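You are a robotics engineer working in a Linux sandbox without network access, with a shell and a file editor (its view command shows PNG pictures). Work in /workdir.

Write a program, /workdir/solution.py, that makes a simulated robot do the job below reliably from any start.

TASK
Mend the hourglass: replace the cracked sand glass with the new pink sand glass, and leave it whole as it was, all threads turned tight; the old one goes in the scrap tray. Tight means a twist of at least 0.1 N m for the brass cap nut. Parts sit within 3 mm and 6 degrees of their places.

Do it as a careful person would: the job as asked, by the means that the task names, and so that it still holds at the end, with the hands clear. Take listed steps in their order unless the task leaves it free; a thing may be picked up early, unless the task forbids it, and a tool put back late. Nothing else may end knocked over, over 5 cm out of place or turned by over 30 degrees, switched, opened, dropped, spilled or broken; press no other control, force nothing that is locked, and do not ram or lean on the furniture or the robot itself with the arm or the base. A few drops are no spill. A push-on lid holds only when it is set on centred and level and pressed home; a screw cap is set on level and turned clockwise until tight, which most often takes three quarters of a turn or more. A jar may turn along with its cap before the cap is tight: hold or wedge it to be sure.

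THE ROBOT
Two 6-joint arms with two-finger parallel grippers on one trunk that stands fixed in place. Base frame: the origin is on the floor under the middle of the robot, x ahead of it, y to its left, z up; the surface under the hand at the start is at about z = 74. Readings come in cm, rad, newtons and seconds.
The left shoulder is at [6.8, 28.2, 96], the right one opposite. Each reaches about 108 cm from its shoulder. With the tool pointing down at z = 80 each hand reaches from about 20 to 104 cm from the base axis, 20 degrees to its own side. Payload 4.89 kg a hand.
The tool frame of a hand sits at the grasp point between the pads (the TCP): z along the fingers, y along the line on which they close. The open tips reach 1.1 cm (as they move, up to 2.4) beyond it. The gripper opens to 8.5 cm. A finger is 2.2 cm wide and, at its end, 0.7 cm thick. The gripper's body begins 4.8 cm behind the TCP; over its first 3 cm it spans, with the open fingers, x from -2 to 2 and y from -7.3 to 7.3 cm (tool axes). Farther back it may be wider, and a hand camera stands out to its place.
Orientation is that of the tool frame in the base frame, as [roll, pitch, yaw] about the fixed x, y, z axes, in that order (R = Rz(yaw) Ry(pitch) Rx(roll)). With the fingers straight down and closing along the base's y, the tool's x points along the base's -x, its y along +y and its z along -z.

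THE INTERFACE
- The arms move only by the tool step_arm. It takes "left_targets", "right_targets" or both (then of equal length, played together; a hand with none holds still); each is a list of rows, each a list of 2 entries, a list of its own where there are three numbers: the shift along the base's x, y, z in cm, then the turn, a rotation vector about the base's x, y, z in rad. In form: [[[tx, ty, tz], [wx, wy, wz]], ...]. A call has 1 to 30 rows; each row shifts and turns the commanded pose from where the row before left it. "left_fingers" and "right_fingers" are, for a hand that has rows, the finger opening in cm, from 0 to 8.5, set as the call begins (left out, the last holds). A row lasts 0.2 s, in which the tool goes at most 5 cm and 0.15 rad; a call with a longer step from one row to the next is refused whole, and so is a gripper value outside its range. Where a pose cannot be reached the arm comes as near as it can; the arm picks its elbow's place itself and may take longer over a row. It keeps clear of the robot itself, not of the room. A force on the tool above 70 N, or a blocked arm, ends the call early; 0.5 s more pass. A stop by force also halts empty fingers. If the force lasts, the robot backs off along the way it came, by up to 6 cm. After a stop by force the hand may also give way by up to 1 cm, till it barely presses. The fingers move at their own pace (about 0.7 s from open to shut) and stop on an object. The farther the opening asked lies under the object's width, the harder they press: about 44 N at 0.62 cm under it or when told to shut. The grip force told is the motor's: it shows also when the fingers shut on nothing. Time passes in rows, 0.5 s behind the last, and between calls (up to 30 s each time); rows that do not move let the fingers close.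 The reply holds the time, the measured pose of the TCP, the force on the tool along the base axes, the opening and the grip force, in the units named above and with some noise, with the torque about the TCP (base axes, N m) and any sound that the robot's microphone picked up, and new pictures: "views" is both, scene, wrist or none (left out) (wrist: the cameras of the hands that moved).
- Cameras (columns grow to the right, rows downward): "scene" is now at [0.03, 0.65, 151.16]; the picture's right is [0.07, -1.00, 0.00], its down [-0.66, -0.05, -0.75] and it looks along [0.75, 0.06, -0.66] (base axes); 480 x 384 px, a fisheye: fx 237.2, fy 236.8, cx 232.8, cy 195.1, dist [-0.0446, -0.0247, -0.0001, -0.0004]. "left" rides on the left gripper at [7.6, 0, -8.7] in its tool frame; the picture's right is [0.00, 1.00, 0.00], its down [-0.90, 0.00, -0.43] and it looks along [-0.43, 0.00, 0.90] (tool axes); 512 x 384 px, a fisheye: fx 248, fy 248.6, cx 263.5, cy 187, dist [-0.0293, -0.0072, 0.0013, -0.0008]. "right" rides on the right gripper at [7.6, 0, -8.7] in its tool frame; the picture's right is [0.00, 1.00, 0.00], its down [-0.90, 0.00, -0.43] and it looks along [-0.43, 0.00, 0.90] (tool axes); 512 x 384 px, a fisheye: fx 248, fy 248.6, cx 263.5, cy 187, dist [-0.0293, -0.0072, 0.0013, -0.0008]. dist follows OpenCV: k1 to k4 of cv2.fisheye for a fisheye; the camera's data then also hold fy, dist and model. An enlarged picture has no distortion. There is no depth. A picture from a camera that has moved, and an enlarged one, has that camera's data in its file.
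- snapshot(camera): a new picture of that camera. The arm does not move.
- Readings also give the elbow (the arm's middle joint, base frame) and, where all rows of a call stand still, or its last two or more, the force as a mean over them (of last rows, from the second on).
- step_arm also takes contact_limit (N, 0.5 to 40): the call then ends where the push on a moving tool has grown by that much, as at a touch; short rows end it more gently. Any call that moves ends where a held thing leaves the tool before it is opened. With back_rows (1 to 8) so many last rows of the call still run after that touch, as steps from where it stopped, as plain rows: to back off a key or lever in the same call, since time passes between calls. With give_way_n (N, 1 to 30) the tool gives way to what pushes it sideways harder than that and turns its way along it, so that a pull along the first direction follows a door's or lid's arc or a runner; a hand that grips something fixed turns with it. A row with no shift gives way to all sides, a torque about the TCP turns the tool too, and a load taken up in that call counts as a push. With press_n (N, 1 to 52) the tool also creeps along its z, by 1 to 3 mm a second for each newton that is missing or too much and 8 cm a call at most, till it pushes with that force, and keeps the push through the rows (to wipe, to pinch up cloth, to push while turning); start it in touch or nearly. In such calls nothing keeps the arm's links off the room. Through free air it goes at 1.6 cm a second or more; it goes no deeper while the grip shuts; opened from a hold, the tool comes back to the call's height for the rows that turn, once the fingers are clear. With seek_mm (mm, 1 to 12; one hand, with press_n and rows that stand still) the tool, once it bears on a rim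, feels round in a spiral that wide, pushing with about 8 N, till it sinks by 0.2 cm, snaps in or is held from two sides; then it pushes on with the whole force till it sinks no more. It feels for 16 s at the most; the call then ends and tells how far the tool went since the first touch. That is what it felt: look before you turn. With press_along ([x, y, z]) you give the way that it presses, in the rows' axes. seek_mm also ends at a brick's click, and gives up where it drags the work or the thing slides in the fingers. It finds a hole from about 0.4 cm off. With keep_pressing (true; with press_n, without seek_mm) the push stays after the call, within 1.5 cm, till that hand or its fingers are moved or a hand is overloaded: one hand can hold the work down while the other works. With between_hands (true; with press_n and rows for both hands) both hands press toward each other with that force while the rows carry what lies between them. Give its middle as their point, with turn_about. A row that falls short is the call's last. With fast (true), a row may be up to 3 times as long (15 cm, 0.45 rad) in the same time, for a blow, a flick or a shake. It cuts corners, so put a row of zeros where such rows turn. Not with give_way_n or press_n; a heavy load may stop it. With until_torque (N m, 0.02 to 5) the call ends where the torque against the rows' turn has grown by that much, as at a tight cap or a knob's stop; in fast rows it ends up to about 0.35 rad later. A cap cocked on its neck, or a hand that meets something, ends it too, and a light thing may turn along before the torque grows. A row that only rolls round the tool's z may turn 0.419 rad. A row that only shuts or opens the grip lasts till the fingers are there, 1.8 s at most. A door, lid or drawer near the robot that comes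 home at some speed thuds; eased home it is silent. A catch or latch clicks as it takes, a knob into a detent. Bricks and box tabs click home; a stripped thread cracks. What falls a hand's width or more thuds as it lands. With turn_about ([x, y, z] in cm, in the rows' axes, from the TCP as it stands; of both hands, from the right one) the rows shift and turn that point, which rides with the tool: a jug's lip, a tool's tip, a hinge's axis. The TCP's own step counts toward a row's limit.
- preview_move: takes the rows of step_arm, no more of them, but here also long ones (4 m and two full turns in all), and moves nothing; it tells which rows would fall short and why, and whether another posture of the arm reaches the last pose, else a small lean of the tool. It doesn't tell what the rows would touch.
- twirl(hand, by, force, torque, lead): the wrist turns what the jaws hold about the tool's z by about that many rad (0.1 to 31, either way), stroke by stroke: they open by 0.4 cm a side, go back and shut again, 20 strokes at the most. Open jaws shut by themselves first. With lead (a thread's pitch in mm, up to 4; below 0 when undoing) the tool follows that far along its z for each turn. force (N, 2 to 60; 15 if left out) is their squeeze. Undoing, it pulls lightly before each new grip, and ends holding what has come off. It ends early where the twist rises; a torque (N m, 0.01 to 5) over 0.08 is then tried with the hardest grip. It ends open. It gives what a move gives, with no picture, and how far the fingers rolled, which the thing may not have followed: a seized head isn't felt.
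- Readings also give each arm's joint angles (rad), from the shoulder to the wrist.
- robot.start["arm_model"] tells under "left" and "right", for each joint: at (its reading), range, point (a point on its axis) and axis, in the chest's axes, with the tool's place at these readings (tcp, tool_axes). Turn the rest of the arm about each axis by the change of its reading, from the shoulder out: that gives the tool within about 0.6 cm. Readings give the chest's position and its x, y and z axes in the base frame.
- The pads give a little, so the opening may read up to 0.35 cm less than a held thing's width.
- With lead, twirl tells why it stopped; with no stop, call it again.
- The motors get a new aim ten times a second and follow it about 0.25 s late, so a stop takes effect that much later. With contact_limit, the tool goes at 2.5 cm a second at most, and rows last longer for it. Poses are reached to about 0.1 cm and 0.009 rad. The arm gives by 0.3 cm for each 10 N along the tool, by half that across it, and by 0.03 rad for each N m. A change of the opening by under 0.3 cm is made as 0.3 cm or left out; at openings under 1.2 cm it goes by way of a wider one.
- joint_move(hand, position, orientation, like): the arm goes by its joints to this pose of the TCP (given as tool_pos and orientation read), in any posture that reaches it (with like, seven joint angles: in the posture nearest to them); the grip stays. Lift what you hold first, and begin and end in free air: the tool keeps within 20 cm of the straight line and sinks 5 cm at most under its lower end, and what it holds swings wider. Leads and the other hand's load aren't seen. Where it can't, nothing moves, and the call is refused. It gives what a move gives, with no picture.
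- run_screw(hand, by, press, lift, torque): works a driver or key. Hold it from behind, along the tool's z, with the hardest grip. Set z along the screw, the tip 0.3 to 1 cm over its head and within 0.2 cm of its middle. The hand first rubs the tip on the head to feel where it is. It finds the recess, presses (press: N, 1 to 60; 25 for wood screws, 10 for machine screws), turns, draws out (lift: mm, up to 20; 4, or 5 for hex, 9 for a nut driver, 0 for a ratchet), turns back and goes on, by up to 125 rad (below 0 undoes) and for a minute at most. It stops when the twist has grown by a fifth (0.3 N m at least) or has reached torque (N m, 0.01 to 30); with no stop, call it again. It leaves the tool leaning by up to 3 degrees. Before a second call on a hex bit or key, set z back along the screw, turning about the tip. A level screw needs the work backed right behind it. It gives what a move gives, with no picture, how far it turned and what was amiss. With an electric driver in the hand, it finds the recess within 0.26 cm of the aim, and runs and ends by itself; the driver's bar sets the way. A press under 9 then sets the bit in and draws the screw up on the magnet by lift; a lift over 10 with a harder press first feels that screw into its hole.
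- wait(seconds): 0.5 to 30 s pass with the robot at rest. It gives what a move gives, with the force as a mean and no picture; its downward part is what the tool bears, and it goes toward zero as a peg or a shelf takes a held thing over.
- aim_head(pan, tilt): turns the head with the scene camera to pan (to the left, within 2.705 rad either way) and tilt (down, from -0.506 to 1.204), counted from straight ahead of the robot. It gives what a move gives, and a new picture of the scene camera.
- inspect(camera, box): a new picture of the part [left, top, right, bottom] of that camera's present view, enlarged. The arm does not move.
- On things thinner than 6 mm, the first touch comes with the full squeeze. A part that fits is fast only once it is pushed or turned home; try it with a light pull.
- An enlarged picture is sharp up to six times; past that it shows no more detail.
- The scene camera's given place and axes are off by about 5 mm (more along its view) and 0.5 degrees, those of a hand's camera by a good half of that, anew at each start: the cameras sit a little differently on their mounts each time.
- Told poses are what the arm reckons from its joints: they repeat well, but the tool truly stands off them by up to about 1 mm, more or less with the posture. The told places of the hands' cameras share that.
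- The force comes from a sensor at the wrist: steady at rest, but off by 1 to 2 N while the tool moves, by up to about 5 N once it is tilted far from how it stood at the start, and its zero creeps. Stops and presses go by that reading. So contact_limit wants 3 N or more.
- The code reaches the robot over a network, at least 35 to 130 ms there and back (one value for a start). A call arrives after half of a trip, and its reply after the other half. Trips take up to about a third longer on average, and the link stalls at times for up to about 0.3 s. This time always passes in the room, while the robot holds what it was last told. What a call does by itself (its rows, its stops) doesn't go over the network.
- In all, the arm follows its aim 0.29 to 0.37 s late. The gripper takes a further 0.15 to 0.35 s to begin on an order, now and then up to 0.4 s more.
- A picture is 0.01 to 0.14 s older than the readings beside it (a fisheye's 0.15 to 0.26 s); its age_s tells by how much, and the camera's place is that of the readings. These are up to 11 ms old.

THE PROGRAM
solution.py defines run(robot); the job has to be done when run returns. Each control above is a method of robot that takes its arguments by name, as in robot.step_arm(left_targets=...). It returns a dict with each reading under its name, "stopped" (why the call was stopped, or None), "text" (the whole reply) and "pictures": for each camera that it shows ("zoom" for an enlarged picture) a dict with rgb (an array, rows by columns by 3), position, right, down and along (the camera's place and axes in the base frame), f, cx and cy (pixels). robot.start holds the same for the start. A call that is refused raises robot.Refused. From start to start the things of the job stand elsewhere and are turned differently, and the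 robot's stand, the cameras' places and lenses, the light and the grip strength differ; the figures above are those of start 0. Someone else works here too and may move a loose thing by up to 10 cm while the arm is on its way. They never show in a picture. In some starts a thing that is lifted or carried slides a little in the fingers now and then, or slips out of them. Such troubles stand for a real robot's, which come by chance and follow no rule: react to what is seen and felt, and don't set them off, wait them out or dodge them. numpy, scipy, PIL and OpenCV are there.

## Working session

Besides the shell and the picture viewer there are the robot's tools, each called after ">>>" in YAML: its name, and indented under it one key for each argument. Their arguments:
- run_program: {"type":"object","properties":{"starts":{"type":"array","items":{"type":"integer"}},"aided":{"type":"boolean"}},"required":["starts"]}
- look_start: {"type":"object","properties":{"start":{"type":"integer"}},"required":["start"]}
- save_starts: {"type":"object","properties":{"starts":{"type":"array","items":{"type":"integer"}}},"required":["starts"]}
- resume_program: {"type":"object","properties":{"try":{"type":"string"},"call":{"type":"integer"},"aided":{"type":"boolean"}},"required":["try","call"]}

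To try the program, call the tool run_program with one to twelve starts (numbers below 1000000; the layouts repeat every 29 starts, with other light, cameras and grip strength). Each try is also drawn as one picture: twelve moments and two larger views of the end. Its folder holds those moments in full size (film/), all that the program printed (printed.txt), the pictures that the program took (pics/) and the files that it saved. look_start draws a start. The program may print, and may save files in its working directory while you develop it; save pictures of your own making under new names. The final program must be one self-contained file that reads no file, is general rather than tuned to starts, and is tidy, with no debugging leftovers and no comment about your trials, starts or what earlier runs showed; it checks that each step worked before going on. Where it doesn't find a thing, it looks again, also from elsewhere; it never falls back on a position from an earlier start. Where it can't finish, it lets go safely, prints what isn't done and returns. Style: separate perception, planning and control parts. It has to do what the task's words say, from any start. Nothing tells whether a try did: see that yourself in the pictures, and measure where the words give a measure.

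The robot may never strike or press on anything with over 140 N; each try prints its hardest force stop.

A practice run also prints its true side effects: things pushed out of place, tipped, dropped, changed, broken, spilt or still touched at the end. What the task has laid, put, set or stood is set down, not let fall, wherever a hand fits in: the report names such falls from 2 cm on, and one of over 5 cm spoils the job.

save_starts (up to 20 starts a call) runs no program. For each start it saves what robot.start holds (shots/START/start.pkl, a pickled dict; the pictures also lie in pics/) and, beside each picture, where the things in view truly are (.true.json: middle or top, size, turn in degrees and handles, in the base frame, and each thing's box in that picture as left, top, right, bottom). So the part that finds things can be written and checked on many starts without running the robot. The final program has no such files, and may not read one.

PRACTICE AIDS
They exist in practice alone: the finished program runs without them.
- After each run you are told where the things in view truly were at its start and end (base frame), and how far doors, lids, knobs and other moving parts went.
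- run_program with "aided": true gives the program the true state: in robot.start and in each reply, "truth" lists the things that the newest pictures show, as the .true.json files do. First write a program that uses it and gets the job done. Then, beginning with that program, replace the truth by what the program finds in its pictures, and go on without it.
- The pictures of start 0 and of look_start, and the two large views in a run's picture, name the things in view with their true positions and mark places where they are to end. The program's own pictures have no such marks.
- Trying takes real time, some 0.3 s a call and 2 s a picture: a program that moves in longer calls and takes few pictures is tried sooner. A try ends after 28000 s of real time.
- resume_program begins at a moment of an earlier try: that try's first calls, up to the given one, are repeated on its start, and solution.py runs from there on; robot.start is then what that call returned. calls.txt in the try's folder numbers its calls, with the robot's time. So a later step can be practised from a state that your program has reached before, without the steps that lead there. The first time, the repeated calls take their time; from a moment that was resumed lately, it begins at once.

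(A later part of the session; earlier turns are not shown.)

```bash
cd /workdir && cat src/e_planning.py src/f_control.py
```

```text
# ---------------------------------------------------------------------------
# Planning
# ---------------------------------------------------------------------------

FINGERS_DOWN = np.diag([-1.0, 1.0, -1.0])
FINGER_REACH = 2.42     # of the nearly shut fingers, beyond the TCP
FINGER_HALF_WIDTH = 1.1
OPEN = 8.5


@dataclass
class Grip:
    """How a part is held."""
    height: float       # over the part's origin, of the point of its axis at which the fingers aim
    beyond: float       # how far that point lies beyond the TCP
    open: float         # opening on the way in and out
    shut: float         # opening asked for to hold it
    width: float        # opening that it then reads
    stand_off: float    # from how far before the grasp the part is looked at
    lean: float = 0.0   # of the hand; below zero its camera is on the upper side
    play: float = 0.07  # how far the part may be off that lean when it goes into the frame
    side: float = 0.0   # the angle between the hand's heading and the axis of a lying part


@dataclass
class Grips:
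    """The grips for a part. A toppled one is stood up by quarter turns between two opposite leans of the hand."""
    usual: Grip
    from_above: Grip = None     # it lies, and is to be laid elsewhere
    to_stand_up: Grip = None    # it lies
    to_lay_down: Grip = None    # it is upside down


NUT_GRIP = Grip(1.17, 1.58, 3.2, 1.7, 2.05, 4.5)
KNOB_GRIP = Grip(0.8, 1.8, 3.6, 1.4, 2.0, 5.5, play=0.45)
GLASS_GRIP = Grip(10.09, 1.1, 5.9, 4.2, 4.75, 7.0, np.radians(17.5))
GLASS_GRIPS = Grips(GLASS_GRIP, replace(GLASS_GRIP, height=2.9, lean=0.0), replace(GLASS_GRIP, lean=np.radians(-55)))
GRIPS = {"cap nut": Grips(NUT_GRIP, replace(NUT_GRIP, open=3.6),
                          replace(NUT_GRIP, height=0.56, beyond=2.42, lean=np.radians(-55)),
                          replace(NUT_GRIP, height=0.47, beyond=1.49, lean=np.radians(35))),
         "end plate": Grips(KNOB_GRIP, Grip(-0.6, 6.3, 3.6, 0.6, 1.15, 5.5, side=np.pi / 2),
                            replace(KNOB_GRIP, height=1.0, lean=np.radians(-78)),
                            Grip(-1.5, 2.05, 6.6, 4.5, 5.15, 5.5, np.radians(12))),
         "hourglass": Grips(replace(KNOB_GRIP, height=PLATE_TOP + KNOB_GRIP.height, shut=0.0)),
         "cracked glass": GLASS_GRIPS,
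         "pink glass": GLASS_GRIPS}


def pointing(yaw=0.0, lean=0.0):
    """Tool axes with the fingers down, leaning so that they point towards the heading yaw."""
    return turned(UP * yaw) @ turned([0, -lean, 0]) @ FINGERS_DOWN


def levelled(axes):
    return aligning(axes[:, 2], -UP) @ axes


def lean_of(axes):
    return angle_between(axes[:, 2], -UP)


def way_out(axes):
    """The direction in which a hand leaves a part."""
    return UP if lean_of(axes) < 0.8 else -axes[:, 2]


def grasp(grip, pose, axes):
    """Tool pose for a grip on a part. A hand that leans more takes it higher, so that the fingertips reach no lower."""
    raised = FINGER_HALF_WIDTH * np.sin(max(lean_of(axes) - abs(grip.lean), 0.0))
    return Pose(pose.out(UP * grip.height) + UP * raised - axes[:, 2] * grip.beyond, axes)


def grasp_choices(part, outward, obstacles):
    """Grips and grasps of a resting part in which the hand is clear of the obstacles, the handiest first."""
    grips, sides = GRIPS[part.name], np.arange(-4, 5) * 0.55
    grip = {UPRIGHT: grips.usual, LYING: grips.from_above, UPSIDE_DOWN: grips.to_lay_down}[part.posture]
    leans, choices = np.arange(0, 0.7 - grip.lean, 0.1), []
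    if part.posture == LYING:
        along = wrapped(bearing(part.pose.axes[:, 2]) - outward)
        sides = [side for side in wrapped(along + grip.side + np.array([0.0, np.pi])) if abs(side) < 2.6]
        leans = np.r_[leans, -leans[1:]]
        choices += [(grips.to_stand_up, along, 0.0)] * int(abs(along) < 0.7)
    choices += sorted(product([grip], sides, leans), key=lambda choice: abs(choice[1]) + 12 * abs(choice[2]))
    for grip, side, lean in choices:
        goal = grasp(grip, part.pose, pointing(outward + side, grip.lean + lean))
        if is_clear(goal.out(hand_hull(grip.open)), obstacles):
            yield grip, goal


def axes_in_frame(part, frame, outward):
    """Tool axes for a part in the frame. For a glass, leaning over one post keeps the finger links off the others."""
    lean = GRIPS[part.name].usual.lean
    return pointing(outward + wrapped(frame.yaw + np.pi - outward, TURN / 3) if lean else outward, lean)


def is_fit_for_frame(grip, hold):
    """Whether a part that is held like this can be put into the frame."""
    ideal = grasp(grip, Pose(np.zeros(3)), pointing(0.0, grip.lean)).inverse()
    point = UP * grip.height
    return (angle_between(hold.axes[:, 2], ideal.axes[:, 2]) < grip.play
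            and np.linalg.norm(hold.out(point) - ideal.out(point)) < 0.9)


def setting(hold, pose, axes, keyed=False):
    """Tool pose, near these axes, that brings the held part onto the axis of a pose and, if keyed, to its turn."""
    axes = pose.axes @ hold.axes.T if keyed else aligning(axes @ hold.axes[:, 2], pose.axes[:, 2]) @ axes
    return Pose(pose.place - axes @ hold.place, axes)


def hand_hull(opening):
    """Points on the outside of fingers, gripper, camera and wrist, in the tool frame."""
    tips, links = opening / 2 + 1.0, 4.6 + 0.32 * opening
    depths, widths, lengths = zip((-22.0, 12.0, 12.0), (-17.0, 5.0, 5.0), (-12.0, 4.5, 4.5), (-8.0, 3.0, links),
                                  (-3.5, 2.0, links), (-1.5, 2.0, (tips + links) / 2 + 0.5), (0.0, 1.1, tips + 0.5),
                                  (FINGER_REACH, 1.1, tips))
    points = [(a * np.interp(z, depths, widths), b * np.interp(z, depths, lengths), z)
              for z in np.linspace(depths[0], depths[-1], 17) for a in (-1, 0, 1) for b in (-1, -0.5, 0, 0.5, 1)]
    points += [(x, y, z) for x in (5.0, 7.6, 10.2) for y in (-2.6, 0.0, 2.6) for z in (-7.0, -12.0)]
    return np.array(points)


def is_clear(points, obstacles):
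    for middle, radius, top in obstacles:
        low = points[points[:, 2] < top]
        if np.any(np.linalg.norm((low - middle)[:, :2], axis=1) < radius):
            return False
    return True


def crossing(points, start, goal, floor, obstacles):
    """The lowest ends, over two poses and not under floor, of a straight way that takes these tool points clear."""
    turn = turn_between(start.axes, goal.axes)
    shares = np.linspace(0, 1, int(span(goal.place - start.place) + 8 * np.linalg.norm(turn)) + 2)
    while True:
        first, last = (Pose(at_height(pose.place, max(pose.place[2], floor)), pose.axes) for pose in (start, goal))
        swept = [first.nudged(share * np.r_[last.place - first.place, turn]).out(points) for share in shares]
        if is_clear(np.vstack(swept), obstacles):
            return first, last
        floor = max(floor, min(start.place[2], goal.place[2])) + 1.0


def free_spot(table, wish, room, taken, within):
    """The point of the bare table nearest to a wish with this much room, outside some discs and inside others."""
    points, bare = table
    good = bare >= room
    for middle, radius in taken:
        good &= np.linalg.norm((points - middle)[:, :2], axis=1) >= radius
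    for middle, radius in within:
        good &= np.linalg.norm((points - middle)[:, :2], axis=1) <= radius
    if not good.any():
        raise Trouble("there is no free spot on the table")
    return points[good][np.argmin(np.linalg.norm((points[good] - wish)[:, :2], axis=1))]


def clear_of(place, middle, distance):
    """The point nearest to a place that keeps a distance from a middle."""
    return place + heading(bearing(place - middle)) * max(distance - span(place - middle), 0.0)


def tray_spots(tray, root):
    """Places on the tray's floor, from near its middle to its corner next to an arm's root."""
    corner = np.r_[np.sign(tray.into(root)[:2]) * (TRAY_SIZE / 2 - 3.8), 0.0]
    return [tray.out(share * corner + UP * TRAY_FLOOR) for share in (0.3, 0.65, 1.0)]


# ---------------------------------------------------------------------------
# Control: the robot's head and hands
# ---------------------------------------------------------------------------

STILL = [[0.0, 0.0, 0.0], [0.0, 0.0, 0.0]]


class Link:
    """Passes calls to the robot and keeps its newest readings."""

    def __init__(self, robot):
        self.robot, self.readings, self.at_rest = robot, dict(robot.start), True

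    def call(self, control, **arguments):
        try:
            reply = getattr(self.robot, control)(**arguments)
        except self.robot.Refused as refusal:
            raise Trouble(f"the robot refused {control}: {refusal}") from refusal
        if control != "preview_move":
            self.readings.update(reply)
            self.at_rest = control not in ("step_arm", "aim_head")
        return reply

    def enlarge(self, camera, lens, pose, points):
        """An enlarged picture of the part of a fisheye camera's view that holds these points."""
        if not self.at_rest:
            self.call("wait", seconds=0.5)
        local = pose.into(points)
        off_axis = np.maximum(np.linalg.norm(local[:, :2], axis=1), 1e-6)
        angle = np.minimum(np.arctan2(off_axis, local[:, 2]), 0.9)
        angle *= np.polyval([*lens.get("dist", [])[::-1], 1], angle ** 2)
        pixels = [lens["cx"], lens["cy"]] + lens["f"] * local[:, :2] * (angle / off_axis)[:, None]
        size = np.array(np.shape(lens["rgb"])[1::-1]) - 1
        half = np.clip(np.ptp(pixels, axis=0).max() / 2 + 8, 45, size.min() / 2)
        middle = np.clip((pixels.min(axis=0) + pixels.max(axis=0)) / 2, half, size - half)
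        box = [int(value) for value in (*(middle - half), *(middle + half))]
        return self.call("inspect", camera=camera, box=box)["pictures"]["zoom"]


class Head:
    def __init__(self, link):
        self.link, self.lens = link, link.readings["pictures"]["scene"]

    def look(self, centre, radius):
        """Turns to a point and returns a view of the level disc round it."""
        sight = centre - camera_pose(self.lens).place
        self.lens = self.link.call("aim_head", pan=float(bearing(sight)),
                                   tilt=float(np.arctan2(-sight[2], span(sight))))["pictures"]["scene"]
        picture = self.link.enlarge("scene", self.lens, camera_pose(self.lens), circle(centre, radius))
        return View(picture, np.zeros(6), 0.8)


class Hand:
    def __init__(self, link, name):
        self.link, self.name = link, name
        self.lens = link.readings["pictures"][name]
        self.mount = self.pose.inverse() @ camera_pose(self.lens)
        self.mount_error, self.calibrated = np.zeros(6), False
        model = link.readings["arm_model"][name]
        self.root = np.array(model["point"][0]) + link.readings["chest position"]
        self.wrist_sense = np.sign(np.dot(model["axis"][-1], self.pose.axes[:, 2]))
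        self.part = self.grip = self.hold = None    # what it carries, how, and that part's pose in the tool frame

    def reading(self, what):
        return self.link.readings[f"{self.name}_{what}"]

    @property
    def pose(self):
        return Pose(np.array(self.reading("tool_pos"), float),
                    Rotation.from_euler("xyz", self.reading("orientation")).as_matrix())

    @property
    def opening(self):
        return self.reading("grip_width")

    @property
    def roll(self):
        """Angle of the wrist, clockwise from the middle of its range."""
        return self.wrist_sense * self.reading("joint angles")[-1]

    @property
    def twist(self):
        """Torque with which the fingers, at rest, turn something clockwise."""
        return self.reading("moment")[2]

    def felt_twist(self):
        self.link.call("wait", seconds=0.5)
        return self.twist

    def outward(self, point):
        return bearing(point - self.root)

    def look(self, points):
        picture = self.link.enlarge(self.name, self.lens, self.pose @ self.mount, points)
        self.check_grip()
        return View(picture, self.mount_error, 0.04 if self.calibrated else 0.4,
                    camera_pose(picture) @ self.mount.inverse(), self.opening)

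    def unwinding(self, goal):
        """The turn to the middle of the wrist's range, if the direct turn to a goal would pass its end."""
        return UP * self.roll * (abs(self.roll - turn_between(self.pose.axes, goal.axes)[2]) > 2.9)

    def reaches(self, goal, spare=1.5):
        shift, first = goal.place + spare * heading(self.outward(goal.place)) - self.pose.place, self.unwinding(goal)
        rows = np.array([[np.zeros(3), first], [shift, turn_between(turned(first) @ self.pose.axes, goal.axes)]])
        return "fall short" not in self.link.call("preview_move", **{f"{self.name}_targets": rows.tolist()})["text"]

    def first_in_reach(self, goals):
        for goal in goals:
            if self.reaches(goal):
                return goal
        raise Trouble(f"a place is out of the {self.name} arm's reach")

    def drawn_in(self, goal):
        """The pose itself if it is in reach, else one that is nearer to the arm's root."""
        poses = (goal.shifted(-back * heading(self.outward(goal.place))) for back in np.arange(0, 21, 3))
        return next((pose for pose in poses if span(pose.place - self.root) < 72 or self.reaches(pose, 0.5)), goal)

    def is_gripping(self):
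        return abs(self.opening - self.grip.width) < 0.6 and self.reading("grip_force") > 3

    def check_grip(self):
        if self.part and not self.is_gripping():
            part, self.part = self.part, None
            part.pose, part.state = self.pose @ self.hold, ASTRAY
            raise Trouble(f"the {part.name} has left the fingers")

    def play(self, rows, fingers=None, **limits):
        """Runs rows. Returns whether one of the limits ended them; any other stop is trouble."""
        for first in range(0, len(rows), 30):
            arguments = {f"{self.name}_targets": np.array(rows[first:first + 30], float).tolist(), **limits}
            if fingers is not None:
                arguments[f"{self.name}_fingers"] = float(fingers)
            stop = self.link.call("step_arm", **arguments)["stopped"]
            self.check_grip()
            if stop and limits and ("changed by" in stop or "torque grew" in stop):
                return True
            if stop:
                raise Trouble(f"the {self.name} arm was stopped ({stop})")
        return False

    def set_fingers(self, opening):
        self.play([STILL], opening)

    def go(self, goal, pace=3.0, fingers=None, touch=None):
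        """Goes straight to a pose, pace cm in a row. Returns whether it met a force of touch on the way."""
        shift, turn = goal.place - self.pose.place, turn_between(self.pose.axes, goal.axes)
        count = int(max(np.linalg.norm(shift) / pace, np.linalg.norm(turn) / 0.14)) + 1
        limits = {"contact_limit": touch} if touch else {}
        return self.play([[shift / count, turn / count]] * count, fingers, **limits)

    def rise(self, height, pace=1.0, touch=None):
        return self.go(self.pose.shifted(UP * height), pace, touch=touch)

    def settle(self, goal, point=np.zeros(3), within=0.06):
        """Corrects the pose until a point of the tool frame is where the goal puts it."""
        for _ in range(3):
            if span(goal.out(point) - self.pose.out(point)) < within and abs(goal.place[2] - self.pose.place[2]) < 0.15:
                break
            self.go(goal, 0.5)

    def swing(self, angle, rise=0.0, pace=0.41, about=None, **limits):
        """Turns clockwise, seen from above, about the vertical through the TCP or another point."""
        count = int(abs(angle) / (pace if about is None else min(pace, 0.14))) + 1
        arm = np.zeros(3) if about is None else self.pose.place - about
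        path = np.array([turned(-UP * angle * k / count) @ arm for k in range(count + 1)])
        return self.play([[step + UP * rise / count, -UP * angle / count] for step in np.diff(path, axis=0)], **limits)

    def wind(self, roll):
        """Rolls the wrist to this angle."""
        axis, angle = self.pose.axes[:, 2], roll - self.roll
        if lean_of(self.pose.axes) < 0.02:
            axis = -UP
        count = int(abs(angle) / 0.41) + 1
        self.play([[np.zeros(3), axis * angle / count]] * count)
```

```bash
cd /workdir && cat src/g_skills.py
```

```text
# ---------------------------------------------------------------------------
# Control: skills that join looking, planning and moving
# ---------------------------------------------------------------------------

TABLE_MIDDLE = np.array([76.0, 0.0, 74.0])      # roughly: where to look first
TABLE_RADIUS = 42.0
REST = {"left": Pose(np.array([46.0, 38.0, 110.0]), FINGERS_DOWN),
        "right": Pose(np.array([46.0, -38.0, 110.0]), FINGERS_DOWN)}
FREE_HEIGHT = 25.0      # over the table: there the empty hand passes over everything
EASY_REACH = 78.0       # from an arm's root: there the hand stands upright with room to spare
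MOUNT_DOUBT = np.array([0.3, 0.3, 0.3, 0.006, 0.006, 0.006])
FEELERS = [np.zeros(3), np.zeros(3), *circle(np.zeros(3), 0.09, 4)]


class Workshop:
    def __init__(self, robot):
        self.link = Link(robot)
        self.head, self.left, self.right = Head(self.link), Hand(self.link, "left"), Hand(self.link, "right")
        self.scene = Scene(TABLE_MIDDLE[2])
        self.bad_spots = []

    # Moving about

    def cross(self, hand, goal, fingers=None):
        """Up, and across to a pose over the goal: high with an empty hand, no higher than needed with a part."""
        points, floor = hand_hull(max(hand.opening, fingers or 0)), self.scene.table_level + FREE_HEIGHT
        heavy = hand.part is self.scene.frame
        if hand.part:
            carried = hand.part.hull(hand.hold)
            points, fingers = np.vstack([points, carried]), None
            floor = self.scene.board_level + (0.9 if heavy else 4.5) + goal.place[2] - goal.out(carried)[:, 2].min()
        if span(goal.place - hand.pose.place) < 3:
            floor = 0.0
        table = (TABLE_MIDDLE, np.inf, self.scene.table_level + 0.8)
        first, last = crossing(points, hand.pose, goal, floor, self.scene.obstacles(1.5) + [table])
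        pace, climb = 2.0 if hand.part else 4.0, first.place[2] - hand.pose.place[2]
        if climb > 0.3:
            within = hand.drawn_in(first)
            if span(within.place - first.place) > 0:
                hand.rise(min(climb, 5.0), pace)
            hand.go(within, pace)
        if hand.go(hand.drawn_in(last), 0.7 if heavy else pace, fingers, touch=8 * heavy):
            raise Trouble("the hourglass met something on its way")

    def travel(self, hand, goal, fingers=None):
        if goal is not REST[hand.name]:
            self.make_way_for(hand)
        if hand.unwinding(goal).any():
            self.cross(hand, hand.pose.nudged(np.r_[np.zeros(3), hand.unwinding(goal)]))
        self.cross(hand, goal, fingers)
        for pose in (goal.shifted(UP * min(hand.pose.place[2] - goal.place[2], 5.0)), goal):
            if np.linalg.norm(pose.place - hand.pose.place) > 0.4 and hand.go(pose, 1.0, touch=6):
                raise Trouble("something is in the hand's way")

    def withdraw(self, hand):
        if np.linalg.norm(hand.pose.place - REST[hand.name].place) > 1:
            self.travel(hand, REST[hand.name])

    def make_way_for(self, hand):
        self.withdraw(self.right if hand is self.left else self.left)

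    # Looking

    def view_round(self, hand, part, points):
        """A view of these points that knows what may hide the part."""
        view = hand.look(points)
        if part.state == HELD:
            return view
        view.blockers = [(other.shape, other.pose) for other in self.scene.loose(part)
                         if other is not self.scene.frame or part.state == RESTING]
        if hand.part:
            solid = [Lathe("held", lathe.profile[1:-1], lathe.at) for lathe in hand.part.round_pieces]
            view.blockers.append((solid, view.tool @ hand.hold))
        return view

    def view_of(self, hand, part, margin=0.6):
        return self.view_round(hand, part, np.vstack([circle(point, margin, 4) for point in part.hull(part.pose)]))

    def measure(self, hand, part, thorough=False):
        """Updates the pose of a resting part from where the hand is now. Returns whether it was there."""
        view, levels = self.view_of(hand, part), self.scene.levels(part.place)
        fit = track(view, part)
        if thorough or not is_sure(fit, part):
            where = (view, part, part.place, 4.0, levels, self.scene.places(part))
            fit, leaning = best_of([fit, spot(*where, part.postures)], part), spot(*where, freedom=LOOSE)
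            if leaning and leaning.score > (fit.score + 0.1 if fit else 0.42):
                part.pose = leaning.pose
                return True
        if fit:
            part.rest_at(fit.pose, levels)
        return fit is not None

    def measure_stud(self, hand, seat):
        offset = stud_offset(hand.look(circle(seat.place, 1.0)), seat)
        if offset is not None:
            self.scene.frame.pose = self.scene.frame.pose.shifted(offset)

    def views_from_afar(self, hand, part):
        """Views, each with its middle: of the part's last place from several sides, along the table, from the head."""
        last = at_height(part.place, self.scene.table_level)
        stations = [(last, side) for side in (0.0, 0.9, -0.9, 2.0, -2.0)]
        stations += [(at_height(TABLE_MIDDLE + [-4, y, 0], last[2]), 0.0) for y in (0, 20, -20, 40, -40)]
        for centre, side in stations if not hand.part or hand.part in self.scene.nuts else ():
            yaw = hand.outward(centre) + side
            self.travel(hand, hand.drawn_in(Pose(centre + UP * 36 - 9 * heading(yaw), pointing(yaw))), OPEN)
            yield self.view_round(hand, part, circle(centre, 24.0)), centre
        self.withdraw(hand)
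        yield self.head.look(TABLE_MIDDLE, TABLE_RADIUS), last

    def search(self, hand, part, misses):
        """Looks for a part that is not where it was, but not at places where a close look has missed it."""
        scene = self.scene
        scene.note(part, RESTING)
        for view, centre in self.views_from_afar(hand, part):
            fit = spot_stray(view, scene, part, centre, misses)
            if fit:
                part.rest_at(fit.pose, scene.levels(fit.pose.out(part.centre)))
                return
        scene.note(part, ASTRAY)
        raise Trouble(f"the {part.name} is nowhere to be seen")

    def find(self, hand, part, vantage, fingers=None):
        """Brings the hand to vantage(pose of the part) and measures the resting part from there."""
        self.make_way_for(hand)
        misses, searched = [], False
        for _ in range(6):
            if part.state == ASTRAY:
                self.search(hand, part, misses)
                searched = True
            before = part.pose
            self.travel(hand, vantage(before), fingers)
            if not self.measure(hand, part, thorough=searched):
                misses += [part.place] * searched
                self.scene.note(part, ASTRAY)
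            elif (span(part.place - before.out(part.centre)) < 1.5
                  and angle_between(part.pose.axes[:, 2], before.axes[:, 2]) < 0.3):
                return
        raise Trouble(f"the {part.name} cannot be made out")

    def look_at_frame(self, hand):
        def vantage(frame):
            choices = (pointing(hand.outward(frame.place), lean) for lean in np.arange(0, 0.7, 0.1))
            return hand.first_in_reach(Pose(frame.out(UP * STUD_TOP) - 7.0 * axes[:, 2], axes) for axes in choices)

        self.find(hand, self.scene.frame, vantage, OPEN)

    def look_for_tray(self):
        """With the head, past the withdrawn hands."""
        for hand in (self.left, self.right):
            self.withdraw(hand)
        seen = spot_tray(self.head.look(self.scene.tray.place, 26.0), self.scene.tray.place, 26.0)
        if not seen:
            raise Trouble("the tray is nowhere to be seen")
        return seen

    def calibrate(self, hand):
        """Learns how the hand's camera really sits, from views all round the frame."""
        frame = self.scene.frame
        self.look_at_frame(hand)
        views = []
        for roll in (-2.1, 2.1, 0.0):
            hand.wind(roll)
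            views.append(self.view_of(hand, frame, 1.5))
        hand.go(hand.drawn_in(hand.pose.shifted(6.0 * (UP - heading(hand.outward(frame.pose.place))))))
        views.append(self.view_of(hand, frame, 1.5))
        if not calibrate(views, frame, MOUNT_DOUBT):
            raise Trouble(f"the views of the {hand.name} camera do not agree")
        hand.calibrated = True

    def check_hold(self, hand):
        """Measures how the held part sits in the fingers."""
        part = hand.part
        part.pose = hand.pose @ hand.hold
        view = self.view_of(hand, part, 1.2)
        fit = fit_loose(view, part, view.tool @ Pose(UP * min(hand.grip.beyond, 2.0)))
        if not fit:
            raise Trouble(f"the {part.name} cannot be made out in the fingers")
        part.pose, hand.hold = fit.pose, view.tool.inverse() @ fit.pose

    # Taking

    def close_on(self, hand, part, grip, hardest=False):
        hand.grip = grip
        hand.set_fingers(0.0 if hardest else grip.shut)
        if not hand.is_gripping():
            raise Trouble(f"the fingers missed the {part.name}")

    def note_taken(self, hand, part):
        hand.part, hand.hold = part, hand.pose.inverse() @ part.pose
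        self.scene.note(part, HELD)

    def take(self, hand, part, grip, goal):
        """Comes onto a part and shuts the fingers on it."""
        way = way_out(goal.axes)
        near = goal.shifted(way * min((hand.pose.place - goal.place) @ way, 4.5))
        if hand.go(near, 1.0, grip.open, touch=5) or hand.go(goal, 0.5, touch=4):
            short = (hand.pose.place - goal.place) @ way
            if short > 0.5:
                raise Trouble(f"the fingers came down on the {part.name}")
            goal = goal.shifted(way * (short + 0.2))
        hand.settle(goal)
        self.close_on(hand, part, grip)
        self.note_taken(hand, part)

    def pick_up(self, hand, part, bound_for):
        """Lifts a loose part as it rests, in a grasp that also reaches the place that it is bound for."""
        def choice():
            for grip, goal in grasp_choices(part, hand.outward(part.place), self.scene.obstacles(0.3, part)):
                before = goal.shifted(way_out(goal.axes) * grip.stand_off)
                onward = bound_for is None or hand.reaches(goal.shifted(bound_for - part.pose.place + UP * 4.0), 2.5)
                if onward and hand.reaches(before):
                    return grip, goal, before
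            raise Trouble(f"the {hand.name} hand cannot get at the {part.name}")

        self.find(hand, part, lambda _: choice()[2], GRIPS[part.name].usual.open)
        grip, goal, before = choice()
        if np.linalg.norm(turn_between(hand.pose.axes, goal.axes)) > 0.4:
            self.travel(hand, before)
        self.take(hand, part, grip, goal)
        hand.rise(0.9 + max(self.scene.board_level + part.depth(part.pose.axes) - part.pose.place[2], 0.0), 0.4)

    def fetch(self, hand, part, bound_for=None):
        """Ends with a loose part upright in the hand. One that has toppled is first stood up."""
        for _ in range(6):
            if hand.part is not part:
                self.pick_up(hand, part, bound_for)
            self.check_hold(hand)
            if hand.grip is GRIPS[part.name].usual:
                return
            self.turn_over(hand)
        raise Trouble(f"the {part.name} does not stay upright")

    def mend_hold(self, hand):
        """Takes the held part anew from a free spot if it sits too badly in the fingers to go into the frame."""
        part = hand.part
        if not is_fit_for_frame(hand.grip, hand.hold):
            self.park(hand, part.place)
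            self.fetch(hand, part)

    def is_in_frame(self, hand, part):
        """Whether the plate or a glass is seen on or about its seat. If so, its pose is updated."""
        scene, last = self.scene, part.pose
        if part.state in (RESTING, HELD):
            return False
        if part.state == MOUNTED:
            self.look_at_frame(hand)
            last = scene.seat(part)
        part.pose = seat = scene.seat(part)
        if part.state == MOUNTED and part is scene.plate:
            return True
        self.travel(hand, Pose(scene.frame.pose.place + [-3.0, 0.0, 25.8], FINGERS_DOWN), OPEN)
        view = self.view_of(hand, part, 0.6 * part.radius)
        fit = track(view, part)
        if fit and fit.score > 0.4:
            part.rest_at(fit.pose)
            return True
        part.pose = seat.shifted(UP * 1.2)
        fit = fit_loose(view, part, Pose(seat.place))
        if part is scene.plate:
            fit = best_of([fit, spot_hanging(view, part, scene.frame.pose)], part)
        part.pose = fit.pose if fit else last
        if not fit:
            scene.note(part, ASTRAY)
        return fit is not None

    def unhook(self, hand, plate):
        """Takes the plate by its rim from the stud on which it hangs."""
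        grip, axis, outward = GRIPS[plate.name].from_above, plate.pose.axes[:, 2], hand.outward(plate.place)
        yaw = outward + wrapped(bearing(axis) + grip.side - outward, np.pi)
        goal = grasp(grip, plate.pose, aligning(heading(bearing(axis)), axis) @ pointing(yaw))
        self.travel(hand, goal.shifted(UP * grip.stand_off), grip.open)
        self.take(hand, plate, grip, goal)
        hand.rise(0.6, 0.2)
        hand.go(hand.pose.shifted(3.0 * axis), 0.5)

    def take_out(self, hand, part):
        """Lifts the plate or a glass clear of the studs, or fetches it if it is no longer in the frame."""
        in_frame = self.is_in_frame(hand, part)
        if in_frame and part.posture == LYING:
            self.unhook(hand, part)
        if not in_frame or hand.part:
            return self.fetch(hand, part)
        frame, grip = self.scene.frame.pose, GRIPS[part.name].usual
        goal = grasp(grip, part.pose, axes_in_frame(part, frame, hand.outward(frame.place)))
        self.travel(hand, Pose(at_height(goal.place, frame.place[2] + 22.5), goal.axes), grip.open)
        self.take(hand, part, grip, goal)
        if hand.rise(frame.place[2] + STUD_TOP + 1.0 - part.pose.place[2] - part.heights[0], 0.5, touch=6):
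            raise Trouble(f"the {part.name} does not come out")
        self.check_hold(hand)

    # Setting down

    def lower(self, hand, goal):
        """Lowers the held part onto the goal until it bears. Returns how far over the goal it does."""
        for _ in range(3):
            before = hand.pose.place[2]
            if not hand.go(goal.shifted(UP * -0.6), 0.12, touch=5 if hand.part is self.scene.frame else 3):
                return -0.6
            if hand.pose.place[2] < goal.place[2] + 0.25 or hand.pose.place[2] > before - 0.15:
                break
        return hand.pose.place[2] - goal.place[2]

    def let_go(self, hand, state, clear=5.0):
        part, hand.part = hand.part, None
        part.pose = hand.pose @ hand.hold
        self.scene.note(part, state)
        hand.set_fingers(hand.grip.open)
        hand.go(hand.pose.shifted(way_out(hand.pose.axes) * clear), 1.0)

    def set_down(self, hand, pose, axes, keyed=False):
        """Sets the held part down in a pose, lets go and makes sure that it stays."""
        part = hand.part
        for _ in range(3):
            self.travel(hand, setting(hand.hold, pose.shifted(UP * 1.2), axes, keyed))
            self.check_hold(hand)
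            goal = setting(hand.hold, pose, axes, keyed)
            hand.go(goal.shifted(UP * 0.8), 0.5, touch=6)
            if abs(self.lower(hand, goal)) < 0.55:
                break
        else:
            self.bad_spots.append((pose.place, 5.0))
            raise Trouble(f"the {part.name} found no footing")
        self.let_go(hand, RESTING, hand.grip.stand_off)
        part.rest_at(part.pose, [pose.place[2] - part.depth(pose.axes)])
        if not self.measure(hand, part):
            self.scene.note(part, ASTRAY)
            raise Trouble(f"the {part.name} is not where it was set down")

    def parking(self, hand, wish):
        """A place on the bare table where the hand can come at its part again."""
        scene, part = self.scene, hand.part
        taken = [(other.place, other.radius + (13.0 if other.heights[1] > 5 else part.radius + 4.5))
                 for other in scene.loose()]
        place = free_spot(scene.table, wish, part.radius + 2.5, taken + self.bad_spots, [(hand.root, EASY_REACH)])
        return at_height(place, scene.table_level)

    def park(self, hand, wish):
        place = self.parking(hand, wish)
        self.set_down(hand, hand.part.resting(place, np.eye(3)), pointing(hand.outward(place), hand.grip.lean))

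    def turning_place(self, hand):
        """A free place, and a heading, at which the held part can be laid and then be stood up."""
        part, grip, inward = hand.part, GRIPS[hand.part.name].to_stand_up, -np.sign(hand.root[1])
        for ahead, aside, swerve in product((50, 44), range(0, 50, 7), (0.3, 0.0, -0.3, 0.7, -0.7)):
            place = self.parking(hand, hand.root + [ahead, inward * aside, 0.0])
            yaw = hand.outward(place) + swerve * inward
            lying = part.resting(place, posed(LYING, yaw))
            goal = grasp(grip, lying, pointing(yaw, grip.lean))
            before = goal.shifted(way_out(goal.axes) * grip.stand_off)
            hull = np.vstack([part.hull(lying), goal.out(hand_hull(grip.open)), before.out(hand_hull(grip.open))])
            on_table = self.scene.room(lying.out(UP * part.heights[1])) > 1.0
            if on_table and is_clear(hull, self.scene.obstacles(1.5)) and hand.reaches(before):
                return place, yaw
        raise Trouble(f"there is no room to stand the {part.name} up")

    def turn_over(self, hand):
        """Sets down a toppled part, one step nearer to standing upright."""
        part, grip, grips = hand.part, hand.grip, GRIPS[hand.part.name]
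        place, yaw = self.turning_place(hand)
        if grip is grips.to_stand_up:
            turn, axes = posed(UPRIGHT), pointing(yaw, grip.lean + LYING)
        elif grip is grips.to_lay_down:
            turn, axes = posed(LYING, yaw + np.pi), pointing(yaw, grip.lean - LYING)
        else:
            turn, axes = posed(LYING, yaw), turned(UP * (yaw - bearing(part.pose.axes[:, 2]))) @ hand.pose.axes
        self.set_down(hand, part.resting(place, turn), axes)

    def insert(self, hand, rest, lead_in, clear, aside=0.0):
        """Brings the held part over the frame and lowers it until it bears, at the height rest over its seat.

        It is looked at from the height clear, with the hand aside if the part would hide the frame,
        and goes straight down from the height lead_in.
        """
        scene, part = self.scene, hand.part

        def over(frame, height):
            seat, axes = scene.seat(part, frame), axes_in_frame(part, frame, hand.outward(frame.place))
            if not part.is_round:
                spin = bearing(axes @ hand.hold.axes[:, 0]) - seat.yaw
                seat = Pose.upright(seat.place, seat.yaw + spin - wrapped(spin, TURN / 3))
            return setting(hand.hold, seat.shifted(UP * height), axes, keyed=not part.is_round)

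        for feeler in FEELERS:
            self.find(hand, scene.frame, lambda frame: over(frame, clear).shifted(
                aside * heading(hand.outward(frame.place))))
            if aside:
                self.travel(hand, over(scene.frame.pose, clear))
            self.check_hold(hand)
            if not is_fit_for_frame(hand.grip, hand.hold):
                raise Trouble(f"the {part.name} has slid in the fingers")
            if part in scene.nuts:
                self.measure_stud(hand, scene.seat(part))
            above, goal = (over(scene.frame.pose, height).shifted(feeler) for height in (lead_in, rest))
            hand.go(over(scene.frame.pose, clear), 0.5)
            if not hand.go(above, 0.5, touch=4):
                hand.settle(above, hand.hold.place, 0.05)
                if abs(self.lower(hand, goal)) < 0.25:
                    return
            hand.rise(over(scene.frame.pose, clear).place[2] - hand.pose.place[2], 0.5, touch=8)
        raise Trouble(f"the {part.name} does not go into its place")
```

```bash
cd /workdir && cat src/h_job.py; cat dev/spy.py
```

```text
# ---------------------------------------------------------------------------
# The job
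# ---------------------------------------------------------------------------

AXIS_DOUBT = np.array([0.1, 0.1, 0.0, 0.0, 0.0, 0.0])
STROKE = 5.6            # of the wrist, between two grips
PRESS = 0.46            # the arm gives this much under about 8 N
SEATED = 0.08           # N m
TIGHT = (0.22, 0.2, 0.18, 0.17, 0.16, 0.15, 0.15, 0.14, 0.14)       # N m, all well over the 0.1 that is asked
ATTEMPTS = 6


class Mending(Workshop):
    """The steps of the job. Each starts from what is known of the scene, so that it can be tried again."""

    def __init__(self, robot):
        super().__init__(robot)
        self.work_place = self.home = self.carrier = None

    # Before and after

    def survey(self):
        scene = self.scene
        for hand in (self.left, self.right):
            hand.go(REST[hand.name], 4.0, OPEN)
        for shift in ([0, 0, 0], [8, 0, 0], [5, 15, 0], [5, -15, 0]):
            centre = at_height(TABLE_MIDDLE + shift, scene.board_level)
            view = self.head.look(centre, TABLE_RADIUS)
            fits = {part: spot(view, part, centre, 32.0, [scene.board_level]) for part in scene.loose()}
            scene.tray = spot_tray(view, centre, TABLE_RADIUS)
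            if all(fits.values()) and scene.tray:
                break
        else:
            raise Trouble("the hourglass, the pink glass and the tray are not all to be seen")
        for part, fit in fits.items():
            part.rest_at(fit.pose, [scene.board_level])
        scene.table = bare_table(view, TABLE_MIDDLE, TABLE_RADIUS)
        self.carrier = min(self.left, self.right, key=lambda hand: span(scene.frame.pose.place - hand.root))

    def choose_work_place(self):
        """A bare spot near the hourglass in easy reach of both arms, whose height a fingertip then feels."""
        scene, hand = self.scene, self.left
        place = free_spot(scene.table, scene.frame.pose.place, scene.frame.radius + 3.5,
                          [(part.pose.place, 18.0) for part in scene.loose()] + self.bad_spots,
                          [(self.left.root, EASY_REACH), (self.right.root, EASY_REACH)])
        over = Pose(place + UP * (FINGER_REACH + 2.0), FINGERS_DOWN)
        self.travel(hand, over, 1.5)
        if not hand.go(over.shifted(UP * -4.0), 0.14, touch=4):
            self.bad_spots.append((place, 5.0))
            raise Trouble("the table is not where it should be")
        scene.set_table_level(hand.pose.place[2] - FINGER_REACH)
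        self.work_place = at_height(place, scene.table_level)
        hand.rise(3.0)

    def bring_hourglass_near(self):
        """Where it stands, no arm can come down upright on all three nuts."""
        hand, frame = self.carrier, self.scene.frame
        if not hand.calibrated:
            self.calibrate(hand)
            self.home = frame.pose
        self.fetch(hand, frame)
        self.set_down(hand, Pose(self.work_place), hand.pose.axes)

    def put_hourglass_back(self):
        hand, scene = self.carrier, self.scene
        if not hand.part:
            scene.tray = self.look_for_tray()
        place = clear_of(self.home.place, scene.tray.place, span(TRAY_SIZE) / 2 + scene.frame.radius + 0.5)
        self.fetch(hand, scene.frame, place)
        self.set_down(hand, Pose(place, self.home.axes), hand.pose.axes, keyed=True)

    # The nuts

    def look_at_nut(self, nut):
        """From over its stud. Returns how high the nut is over its seat, or None if it is not there."""
        hand, scene, last = self.left, self.scene, nut.pose
        self.find(hand, scene.frame,
                  lambda frame: grasp(NUT_GRIP, scene.seat(nut, frame), FINGERS_DOWN).shifted(UP * 4.0), NUT_GRIP.open)
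        nut.pose = seat = scene.seat(nut)
        raised = nut_height(self.view_of(hand, nut, 1.0), nut, seat)
        if raised is None:
            nut.pose = last if nut.state == ASTRAY else seat
        else:
            nut.pose = seat.shifted(UP * (raised if raised > 0.1 else 0.0))
        scene.note(nut, ASTRAY if raised is None else MOUNTED)
        return raised

    def come_onto_nut(self, nut, roll):
        """Goes down round a nut on its stud, with the wrist wound to a roll. Returns whether it is there."""
        hand = self.left
        if nut.state in (RESTING, HELD) or self.look_at_nut(nut) is None:
            return False
        hand.wind(roll)
        if hand.go(grasp(NUT_GRIP, nut.pose, levelled(hand.pose.axes)), 0.5, touch=4):
            raise Trouble("the fingers came down on the nut")
        return True

    def regrip(self, nut, roll):
        """Opens the fingers, winds the wrist to a roll and moves onto the nut, which drags the frame along a little."""
        hand = self.left
        if hand.opening < NUT_GRIP.open - 0.3:
            hand.set_fingers(NUT_GRIP.open)
        if abs(roll - hand.roll) > 0.05:
            hand.wind(roll)
        view = self.view_of(hand, nut)
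        fit = track(view, nut) or spot(view, nut, nut.pose.place, 0.8, [nut.pose.place[2]])
        if not fit:
            raise Trouble("the nut is not between the fingers")
        frame = self.scene.frame
        frame.pose = frame.pose.shifted(at_height(fit.pose.place - self.scene.seat(nut).place, 0.0))
        nut.rest_at(fit.pose)
        hand.settle(grasp(NUT_GRIP, nut.pose, levelled(hand.pose.axes)))

    def stroke(self, nut, angle, **options):
        """Turns the gripped nut clockwise, following its thread. Returns whether the twist rose."""
        start = self.left.roll
        stopped = self.left.swing(angle, -PITCH * angle / TURN, **options)
        nut.pose = nut.pose.shifted(-UP * PITCH * (self.left.roll - start) / TURN)
        return stopped

    def turns_home(self, nut):
        """The angle that is left between a nut and its seat."""
        return (nut.pose.place[2] - self.scene.seat(nut).place[2]) / PITCH * TURN

    def unscrew(self, nut):
        """With the fingers round a nut, undoes it until it yields to a light pull."""
        hand = self.left
        views = [self.view_of(hand, nut)]
        hand.wind(STROKE / 2)
        calibrate(views + [self.view_of(hand, nut)], nut, AXIS_DOUBT)
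        for count in range(12):
            self.regrip(nut, STROKE / 2)
            if count == 0:
                self.close_on(hand, nut, NUT_GRIP, hardest=True)
                self.stroke(nut, -0.6, pace=0.1)
            self.close_on(hand, nut, NUT_GRIP)
            self.stroke(nut, -STROKE / 2 - hand.roll)
            if self.turns_home(nut) > THREAD / PITCH * TURN:
                nut.pose = Pose(at_height(nut.pose.place, self.scene.seat(nut).place[2] + THREAD))
                start = hand.pose
                if not hand.rise(0.5, 0.05, touch=3):
                    nut.pose = nut.pose.shifted(hand.pose.place - start.place)
                    break
        else:
            raise Trouble("a nut does not come off")
        self.note_taken(hand, nut)
        hand.rise(1.6, 0.5)
        hand.wind(0.0)
        self.check_hold(hand)

    def take_nut_off(self, nut):
        scene = self.scene
        if self.come_onto_nut(nut, STROKE / 2 - np.pi):
            self.unscrew(nut)
        else:
            self.fetch(self.left, nut)
        self.park(self.left, scene.frame.pose.place + [3.0, 32.0 - 6.7 * scene.nuts.index(nut), 0.0])

    def start_nut(self, nut):
        """Sets a nut on its stud and gives it half a turn, after which a light pull must not lift it."""
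        hand = self.left
        self.fetch(hand, nut)
        self.mend_hold(hand)
        for _ in range(3):
            self.insert(hand, THREAD, THREAD + 0.7, 4.0)
            nut.pose = Pose(at_height((hand.pose @ hand.hold).place, self.scene.seat(nut).place[2] + THREAD))
            hand.rise(-0.08)
            self.stroke(nut, STROKE / 2 - hand.roll, about=nut.pose.place)
            if hand.rise(0.6, 0.05, touch=3):
                break
            hand.rise(2.0)
        else:
            raise Trouble("a nut does not catch its thread")
        hand.part = None
        self.scene.note(nut, MOUNTED)
        hand.set_fingers(NUT_GRIP.open)
        hand.settle(grasp(NUT_GRIP, nut.pose, levelled(hand.pose.axes)))

    def twist_to(self, nut, aim):
        """Turns a nut slowly through one knurl, or until its twist has reached an aim. Returns whether it has.

        The hand presses down, so that the frame does not turn along on the table.
        """
        hand = self.left
        self.regrip(nut, -1.5)
        hand.rise(PRESS / 2)
        idle = np.mean([hand.felt_twist() for _ in range(3)])
        self.close_on(hand, nut, NUT_GRIP, hardest=True)
        hand.rise(-PRESS)
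        reached = hand.swing(0.56, pace=0.019, until_torque=max(0.03, aim + idle - hand.felt_twist()))
        if reached:
            hand.swing(0.03)
        hand.set_fingers(NUT_GRIP.open)
        return reached

    def tighten(self, nut):
        """If a nut bears on the plate, turns it as tight as the fingers can. Returns whether that is tight enough."""
        return self.twist_to(nut, SEATED) and any(self.twist_to(nut, aim) for aim in TIGHT)

    def put_nut_on(self, nut):
        hand = self.left
        if not self.come_onto_nut(nut, -STROKE / 2):
            self.start_nut(nut)
        for _ in range(14):
            self.regrip(nut, -STROKE / 2)
            self.close_on(hand, nut, NUT_GRIP)
            left = max(self.turns_home(nut), 0.0)
            stopped = self.stroke(nut, min(left + 1.0, STROKE), pace=0.15 if left < STROKE + 1.5 else 0.41,
                                  until_torque=0.06)
            nut.pose = nut.pose.shifted(UP * max(-self.turns_home(nut), 0.0) * PITCH / TURN)
            if (stopped or left + 1.0 < STROKE) and self.tighten(nut):
                break
        else:
            raise Trouble("a nut does not get tight")
        hand.rise(4.0)
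        raised = self.look_at_nut(nut)
        if raised is None or raised > 0.22:
            self.take_nut_off(nut)
            raise Trouble("a nut has not come down on the plate")

    # The plate

    def take_plate_off(self):
        self.take_out(self.right, self.scene.plate)
        self.park(self.right, self.scene.frame.pose.place + [0.0, -20.0, 0.0])

    def put_plate_on(self):
        hand, plate = self.right, self.scene.plate
        self.take_out(hand, plate)
        self.mend_hold(hand)
        self.insert(hand, 0.0, 2.4, 3.8, aside=8.0)
        self.let_go(hand, MOUNTED)
        self.look_at_frame(hand)

    # The glasses

    def scrap_old_glass(self):
        hand, scene, glass = self.right, self.scene, self.scene.old_glass
        self.take_out(hand, glass)
        for _ in range(3):
            before = scene.tray.place
            axes = pointing(hand.outward(before), GLASS_GRIP.lean)
            vantage = setting(hand.hold, Pose(before + UP * 13.0 - 9.0 * heading(hand.outward(before))), axes)
            self.travel(hand, hand.drawn_in(vantage))
            scene.tray = spot_tray(hand.look(circle(before, 20.0)), before, 24.0) or self.look_for_tray()
            if span(scene.tray.place - before) < 3.0:
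                break
        goal = hand.first_in_reach(setting(hand.hold, Pose(place), axes) for place in tray_spots(scene.tray, hand.root))
        self.set_down(hand, goal @ hand.hold, axes)
        scene.tray = self.look_for_tray()
        if not scene.in_tray(glass.pose.place):
            raise Trouble("the cracked glass is not in the tray")

    def put_new_glass_in(self):
        hand, glass = self.left, self.scene.new_glass
        self.take_out(hand, glass)
        self.mend_hold(hand)
        self.insert(hand, 0.0, 1.3, STUD_TOP - GLASS_SEAT + 1.2)
        self.let_go(hand, MOUNTED, 10.0)
        if not self.is_in_frame(hand, glass) or np.linalg.norm(glass.pose.place - self.scene.seat(glass).place) > 0.45:
            raise Trouble("the pink glass does not sit in its ring")

    # The course of the work

    def steps(self):
        nuts = list(enumerate(self.scene.nuts, 1))
        return [("find the things", self.survey),
                ("choose a place to work", self.choose_work_place),
                ("bring the hourglass near", self.bring_hourglass_near),
                ("check the left camera", self.calibrate, self.left),
                *((f"take nut {number} off", self.take_nut_off, nut) for number, nut in nuts),
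                ("check the right camera", self.calibrate, self.right),
                ("take the end plate off", self.take_plate_off),
                ("put the cracked glass in the tray", self.scrap_old_glass),
                ("put the pink glass in", self.put_new_glass_in),
                ("put the end plate on", self.put_plate_on),
                *((f"screw nut {number} tight", self.put_nut_on, nut) for number, nut in nuts),
                ("put the hourglass back", self.put_hourglass_back),
                ("clear the hands", self.clear_hands)]

    def free_fingers(self):
        """Opens fingers that carry nothing, so that they can rise from whatever is between them."""
        for hand in (self.left, self.right):
            if not hand.part and hand.opening < GLASS_GRIP.open - 0.3:
                hand.set_fingers(3.6 if hand.opening < 3.9 else GLASS_GRIP.open)

    def clear_hands(self):
        """Withdraws both hands. Whatever one still holds is first lowered onto the table, by feel alone."""
        for hand in sorted((self.left, self.right), key=lambda hand: hand.part is None):
            if hand.part:
                pose = hand.part.resting(self.parking(hand, hand.pose.place), (hand.pose @ hand.hold).axes)
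                self.travel(hand, pose.shifted(UP * 3.0) @ hand.hold.inverse())
                hand.rise(-5.0, 0.15, touch=5)
                self.let_go(hand, RESTING)
            self.withdraw(hand)

    def attempt(self, name, step, *arguments):
        """Runs a step until it works, from a new look each time. Returns whether it did."""
        for count in range(ATTEMPTS):
            try:
                if count:
                    self.free_fingers()
                step(*arguments)
                return True
            except Trouble as trouble:
                print(f"Trouble in '{name}': {trouble}.")
        return False


def run(robot):
    job = Mending(robot)
    steps = job.steps()
    for number, step in enumerate(steps):
        if not job.attempt(*step):
            if number:
                job.attempt("let go safely", job.clear_hands)
            print(f"Not done: {', '.join(name for name, *_ in steps[number:])}.")
            return
    print("The hourglass is mended.")


# ---- dev logging (not part of the final program)
import builtins as _b, time as _t, traceback as _tb, sys as _s
np.set_printoptions(precision=2, suppress=True, linewidth=250)
_S=dict(n=0,truth=None,t=0)
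def log(*a):
    with open('log.txt','a') as f: _b.print(*a,file=f)
def print(*a):
    log('PRINT',*a)
    if a!=_S.get('last'): _b.print(*a)
    _S['last']=a
def _tr():
    T=_S['truth'] or []
    return ' | '.join(f"{t['name'].split()[-1] if 'glass'!=t['name'].split()[-1] else t['name'].split()[0]} {t.get('centre',t.get('top'))} {t.get('yaw')} {t.get('tilt')}" for t in T)
class _Spy:
    def __init__(s,r): s._r=r; s.start=r.start; s.Refused=r.Refused
    def __getattr__(s,name):
        def call(**kw):
            rep=getattr(s._r,name)(**kw); _S['n']+=1; n=_S['n']; who=[f.name for f in _tb.extract_stack()[-8:-1] if f.name not in('call','play','run','attempt','st','ch','_run','w')][-3:]
            if rep.get('truth'): _S['truth']=rep['truth']
            if name=='step_arm':
                h='left' if 'left_targets' in kw else 'right'; R=Rotation.from_euler('xyz',rep[h+'_orientation']).as_matrix(); _S['t']=rep['time_s']
                extra=[l for l in rep['text'].split('\n') if l.strip() and not l.startswith(('left_','right_','time_s','chest','head pan','left joints allow','right joints allow','stopped in','stops so far'))]
                log(f"[{n}] {'.'.join(who)} {h[0]} t={rep['time_s']} p={rep[h+'_tool_pos']} tilt={np.round(R[:2,2]*1000)} q6={rep[h+'_joint angles'][6]} F={rep[h+'_contact_force']} Mz={rep[h+'_moment'][2]} w={rep[h+'_grip_width']} g={rep[h+'_grip_force']}",('STOP '+rep['stopped'][:150]) if rep['stopped'] else '',('EXTRA '+str(extra)) if extra else '')
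            elif name=='inspect':
                log(f"[{n}] {'.'.join(who)} ZOOM {kw}")
                if rep.get('truth'): log('   T',_tr())
            elif name=='preview_move' and 'short' in rep['text']: log(f"[{n}] preview",np.round(kw.get('left_targets',kw.get('right_targets'))[-1],1).ravel(),rep['text'][:90].replace('\n',' '))
            return rep
        return call
_fit=fit_shape
def fit_shape(views,shape,pose,*a,**k):
    f=_fit(views,shape,pose,*a,**k); v=views[0]
    if shape[0].name=='stud': return f
    log(f"   FIT {shape[0].name} {f.pose.place} yaw {np.degrees(f.pose.yaw):.1f} tilt {np.degrees(f.pose.tilt):.1f} d={f.pose.place-pose.place} s={f.score:.2f} err={np.round(v.mount_error+f.mount_change,4).tolist() if len(views)>1 else ''} w={v.opening}",' '.join(f'{k}:{x:.2f}' for k,x in sorted(f.support.items())))
    return f
_attempt=Mending.attempt
def _parts(j): s=j.scene; return [s.frame,s.plate,*s.nuts,s.old_glass,s.new_glass]
def _dump(j,name):
    import pickle
    s=j.scene; P=lambda p: p and (p.place,p.axes); st=j.link.robot.start
    lens=lambda l:{k:(np.shape(v) if k=='rgb' else v) for k,v in l.items()}
    if s.table is None or _S.get('resumed'): return
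    d=dict(start={k:v for k,v in st.items() if k not in('pictures','truth','text')},lenses={k:lens(v) for k,v in st['pictures'].items()},head=lens(j.head.lens),
      level=s.table_level,bare=np.round(s.table[1]*4).clip(-127,127).astype('i1'),tray=P(s.tray),parts=[(p.state,P(p.pose)) for p in _parts(j)],
      hands={h.name:(h.mount_error,h.calibrated) for h in(j.left,j.right)},work=j.work_place,home=P(j.home),carrier=j.carrier.name,bad=j.bad_spots,name=name,call=_S['n'])
    _S['k']=_S.get('k',0)+1; pickle.dump(d,open(f"state_{_S['k']:02d}.pkl",'wb')); log('STATE',_S['k'],name,'call',_S['n'])
def w(self,name,step,*a):
    _dump(self,name)
    def st(*a):
        log('== STEP',name,_S['t'])
        try: return step(*a)
        except Trouble: log('TB',' < '.join(f.name for f in _tb.extract_tb(_s.exc_info()[2])[::-1])); raise
    return _attempt(self,name,st,*a)
Mending.attempt=w
_nh=nut_height
def nut_height(*a):
    r=_nh(*a); log('   NUTHEIGHT',r); return r
_ch=Workshop.check_hold
def ch(self,hand):
    b=hand.hold; _ch(self,hand); a=hand.hold; p=UP*hand.grip.height
    log('   HOLD',hand.part.name,'shift',a.out(p)-b.out(p),'turn',np.degrees(turn_between(b.axes,a.axes)),'at',a.out(p))
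Workshop.check_hold=ch
_run=run
def run(robot): _run(_Spy(robot)); log('END',_S['t'],_t.process_time())
_so=stud_offset
def stud_offset(*a):
    r=_so(*a); log('   STUD',r); return r
_tt=Mending.twist_to
def tt(self,nut,aim):
    r=_tt(self,nut,aim); log('   TWIST',aim,r); return r
Mending.twist_to=tt
```

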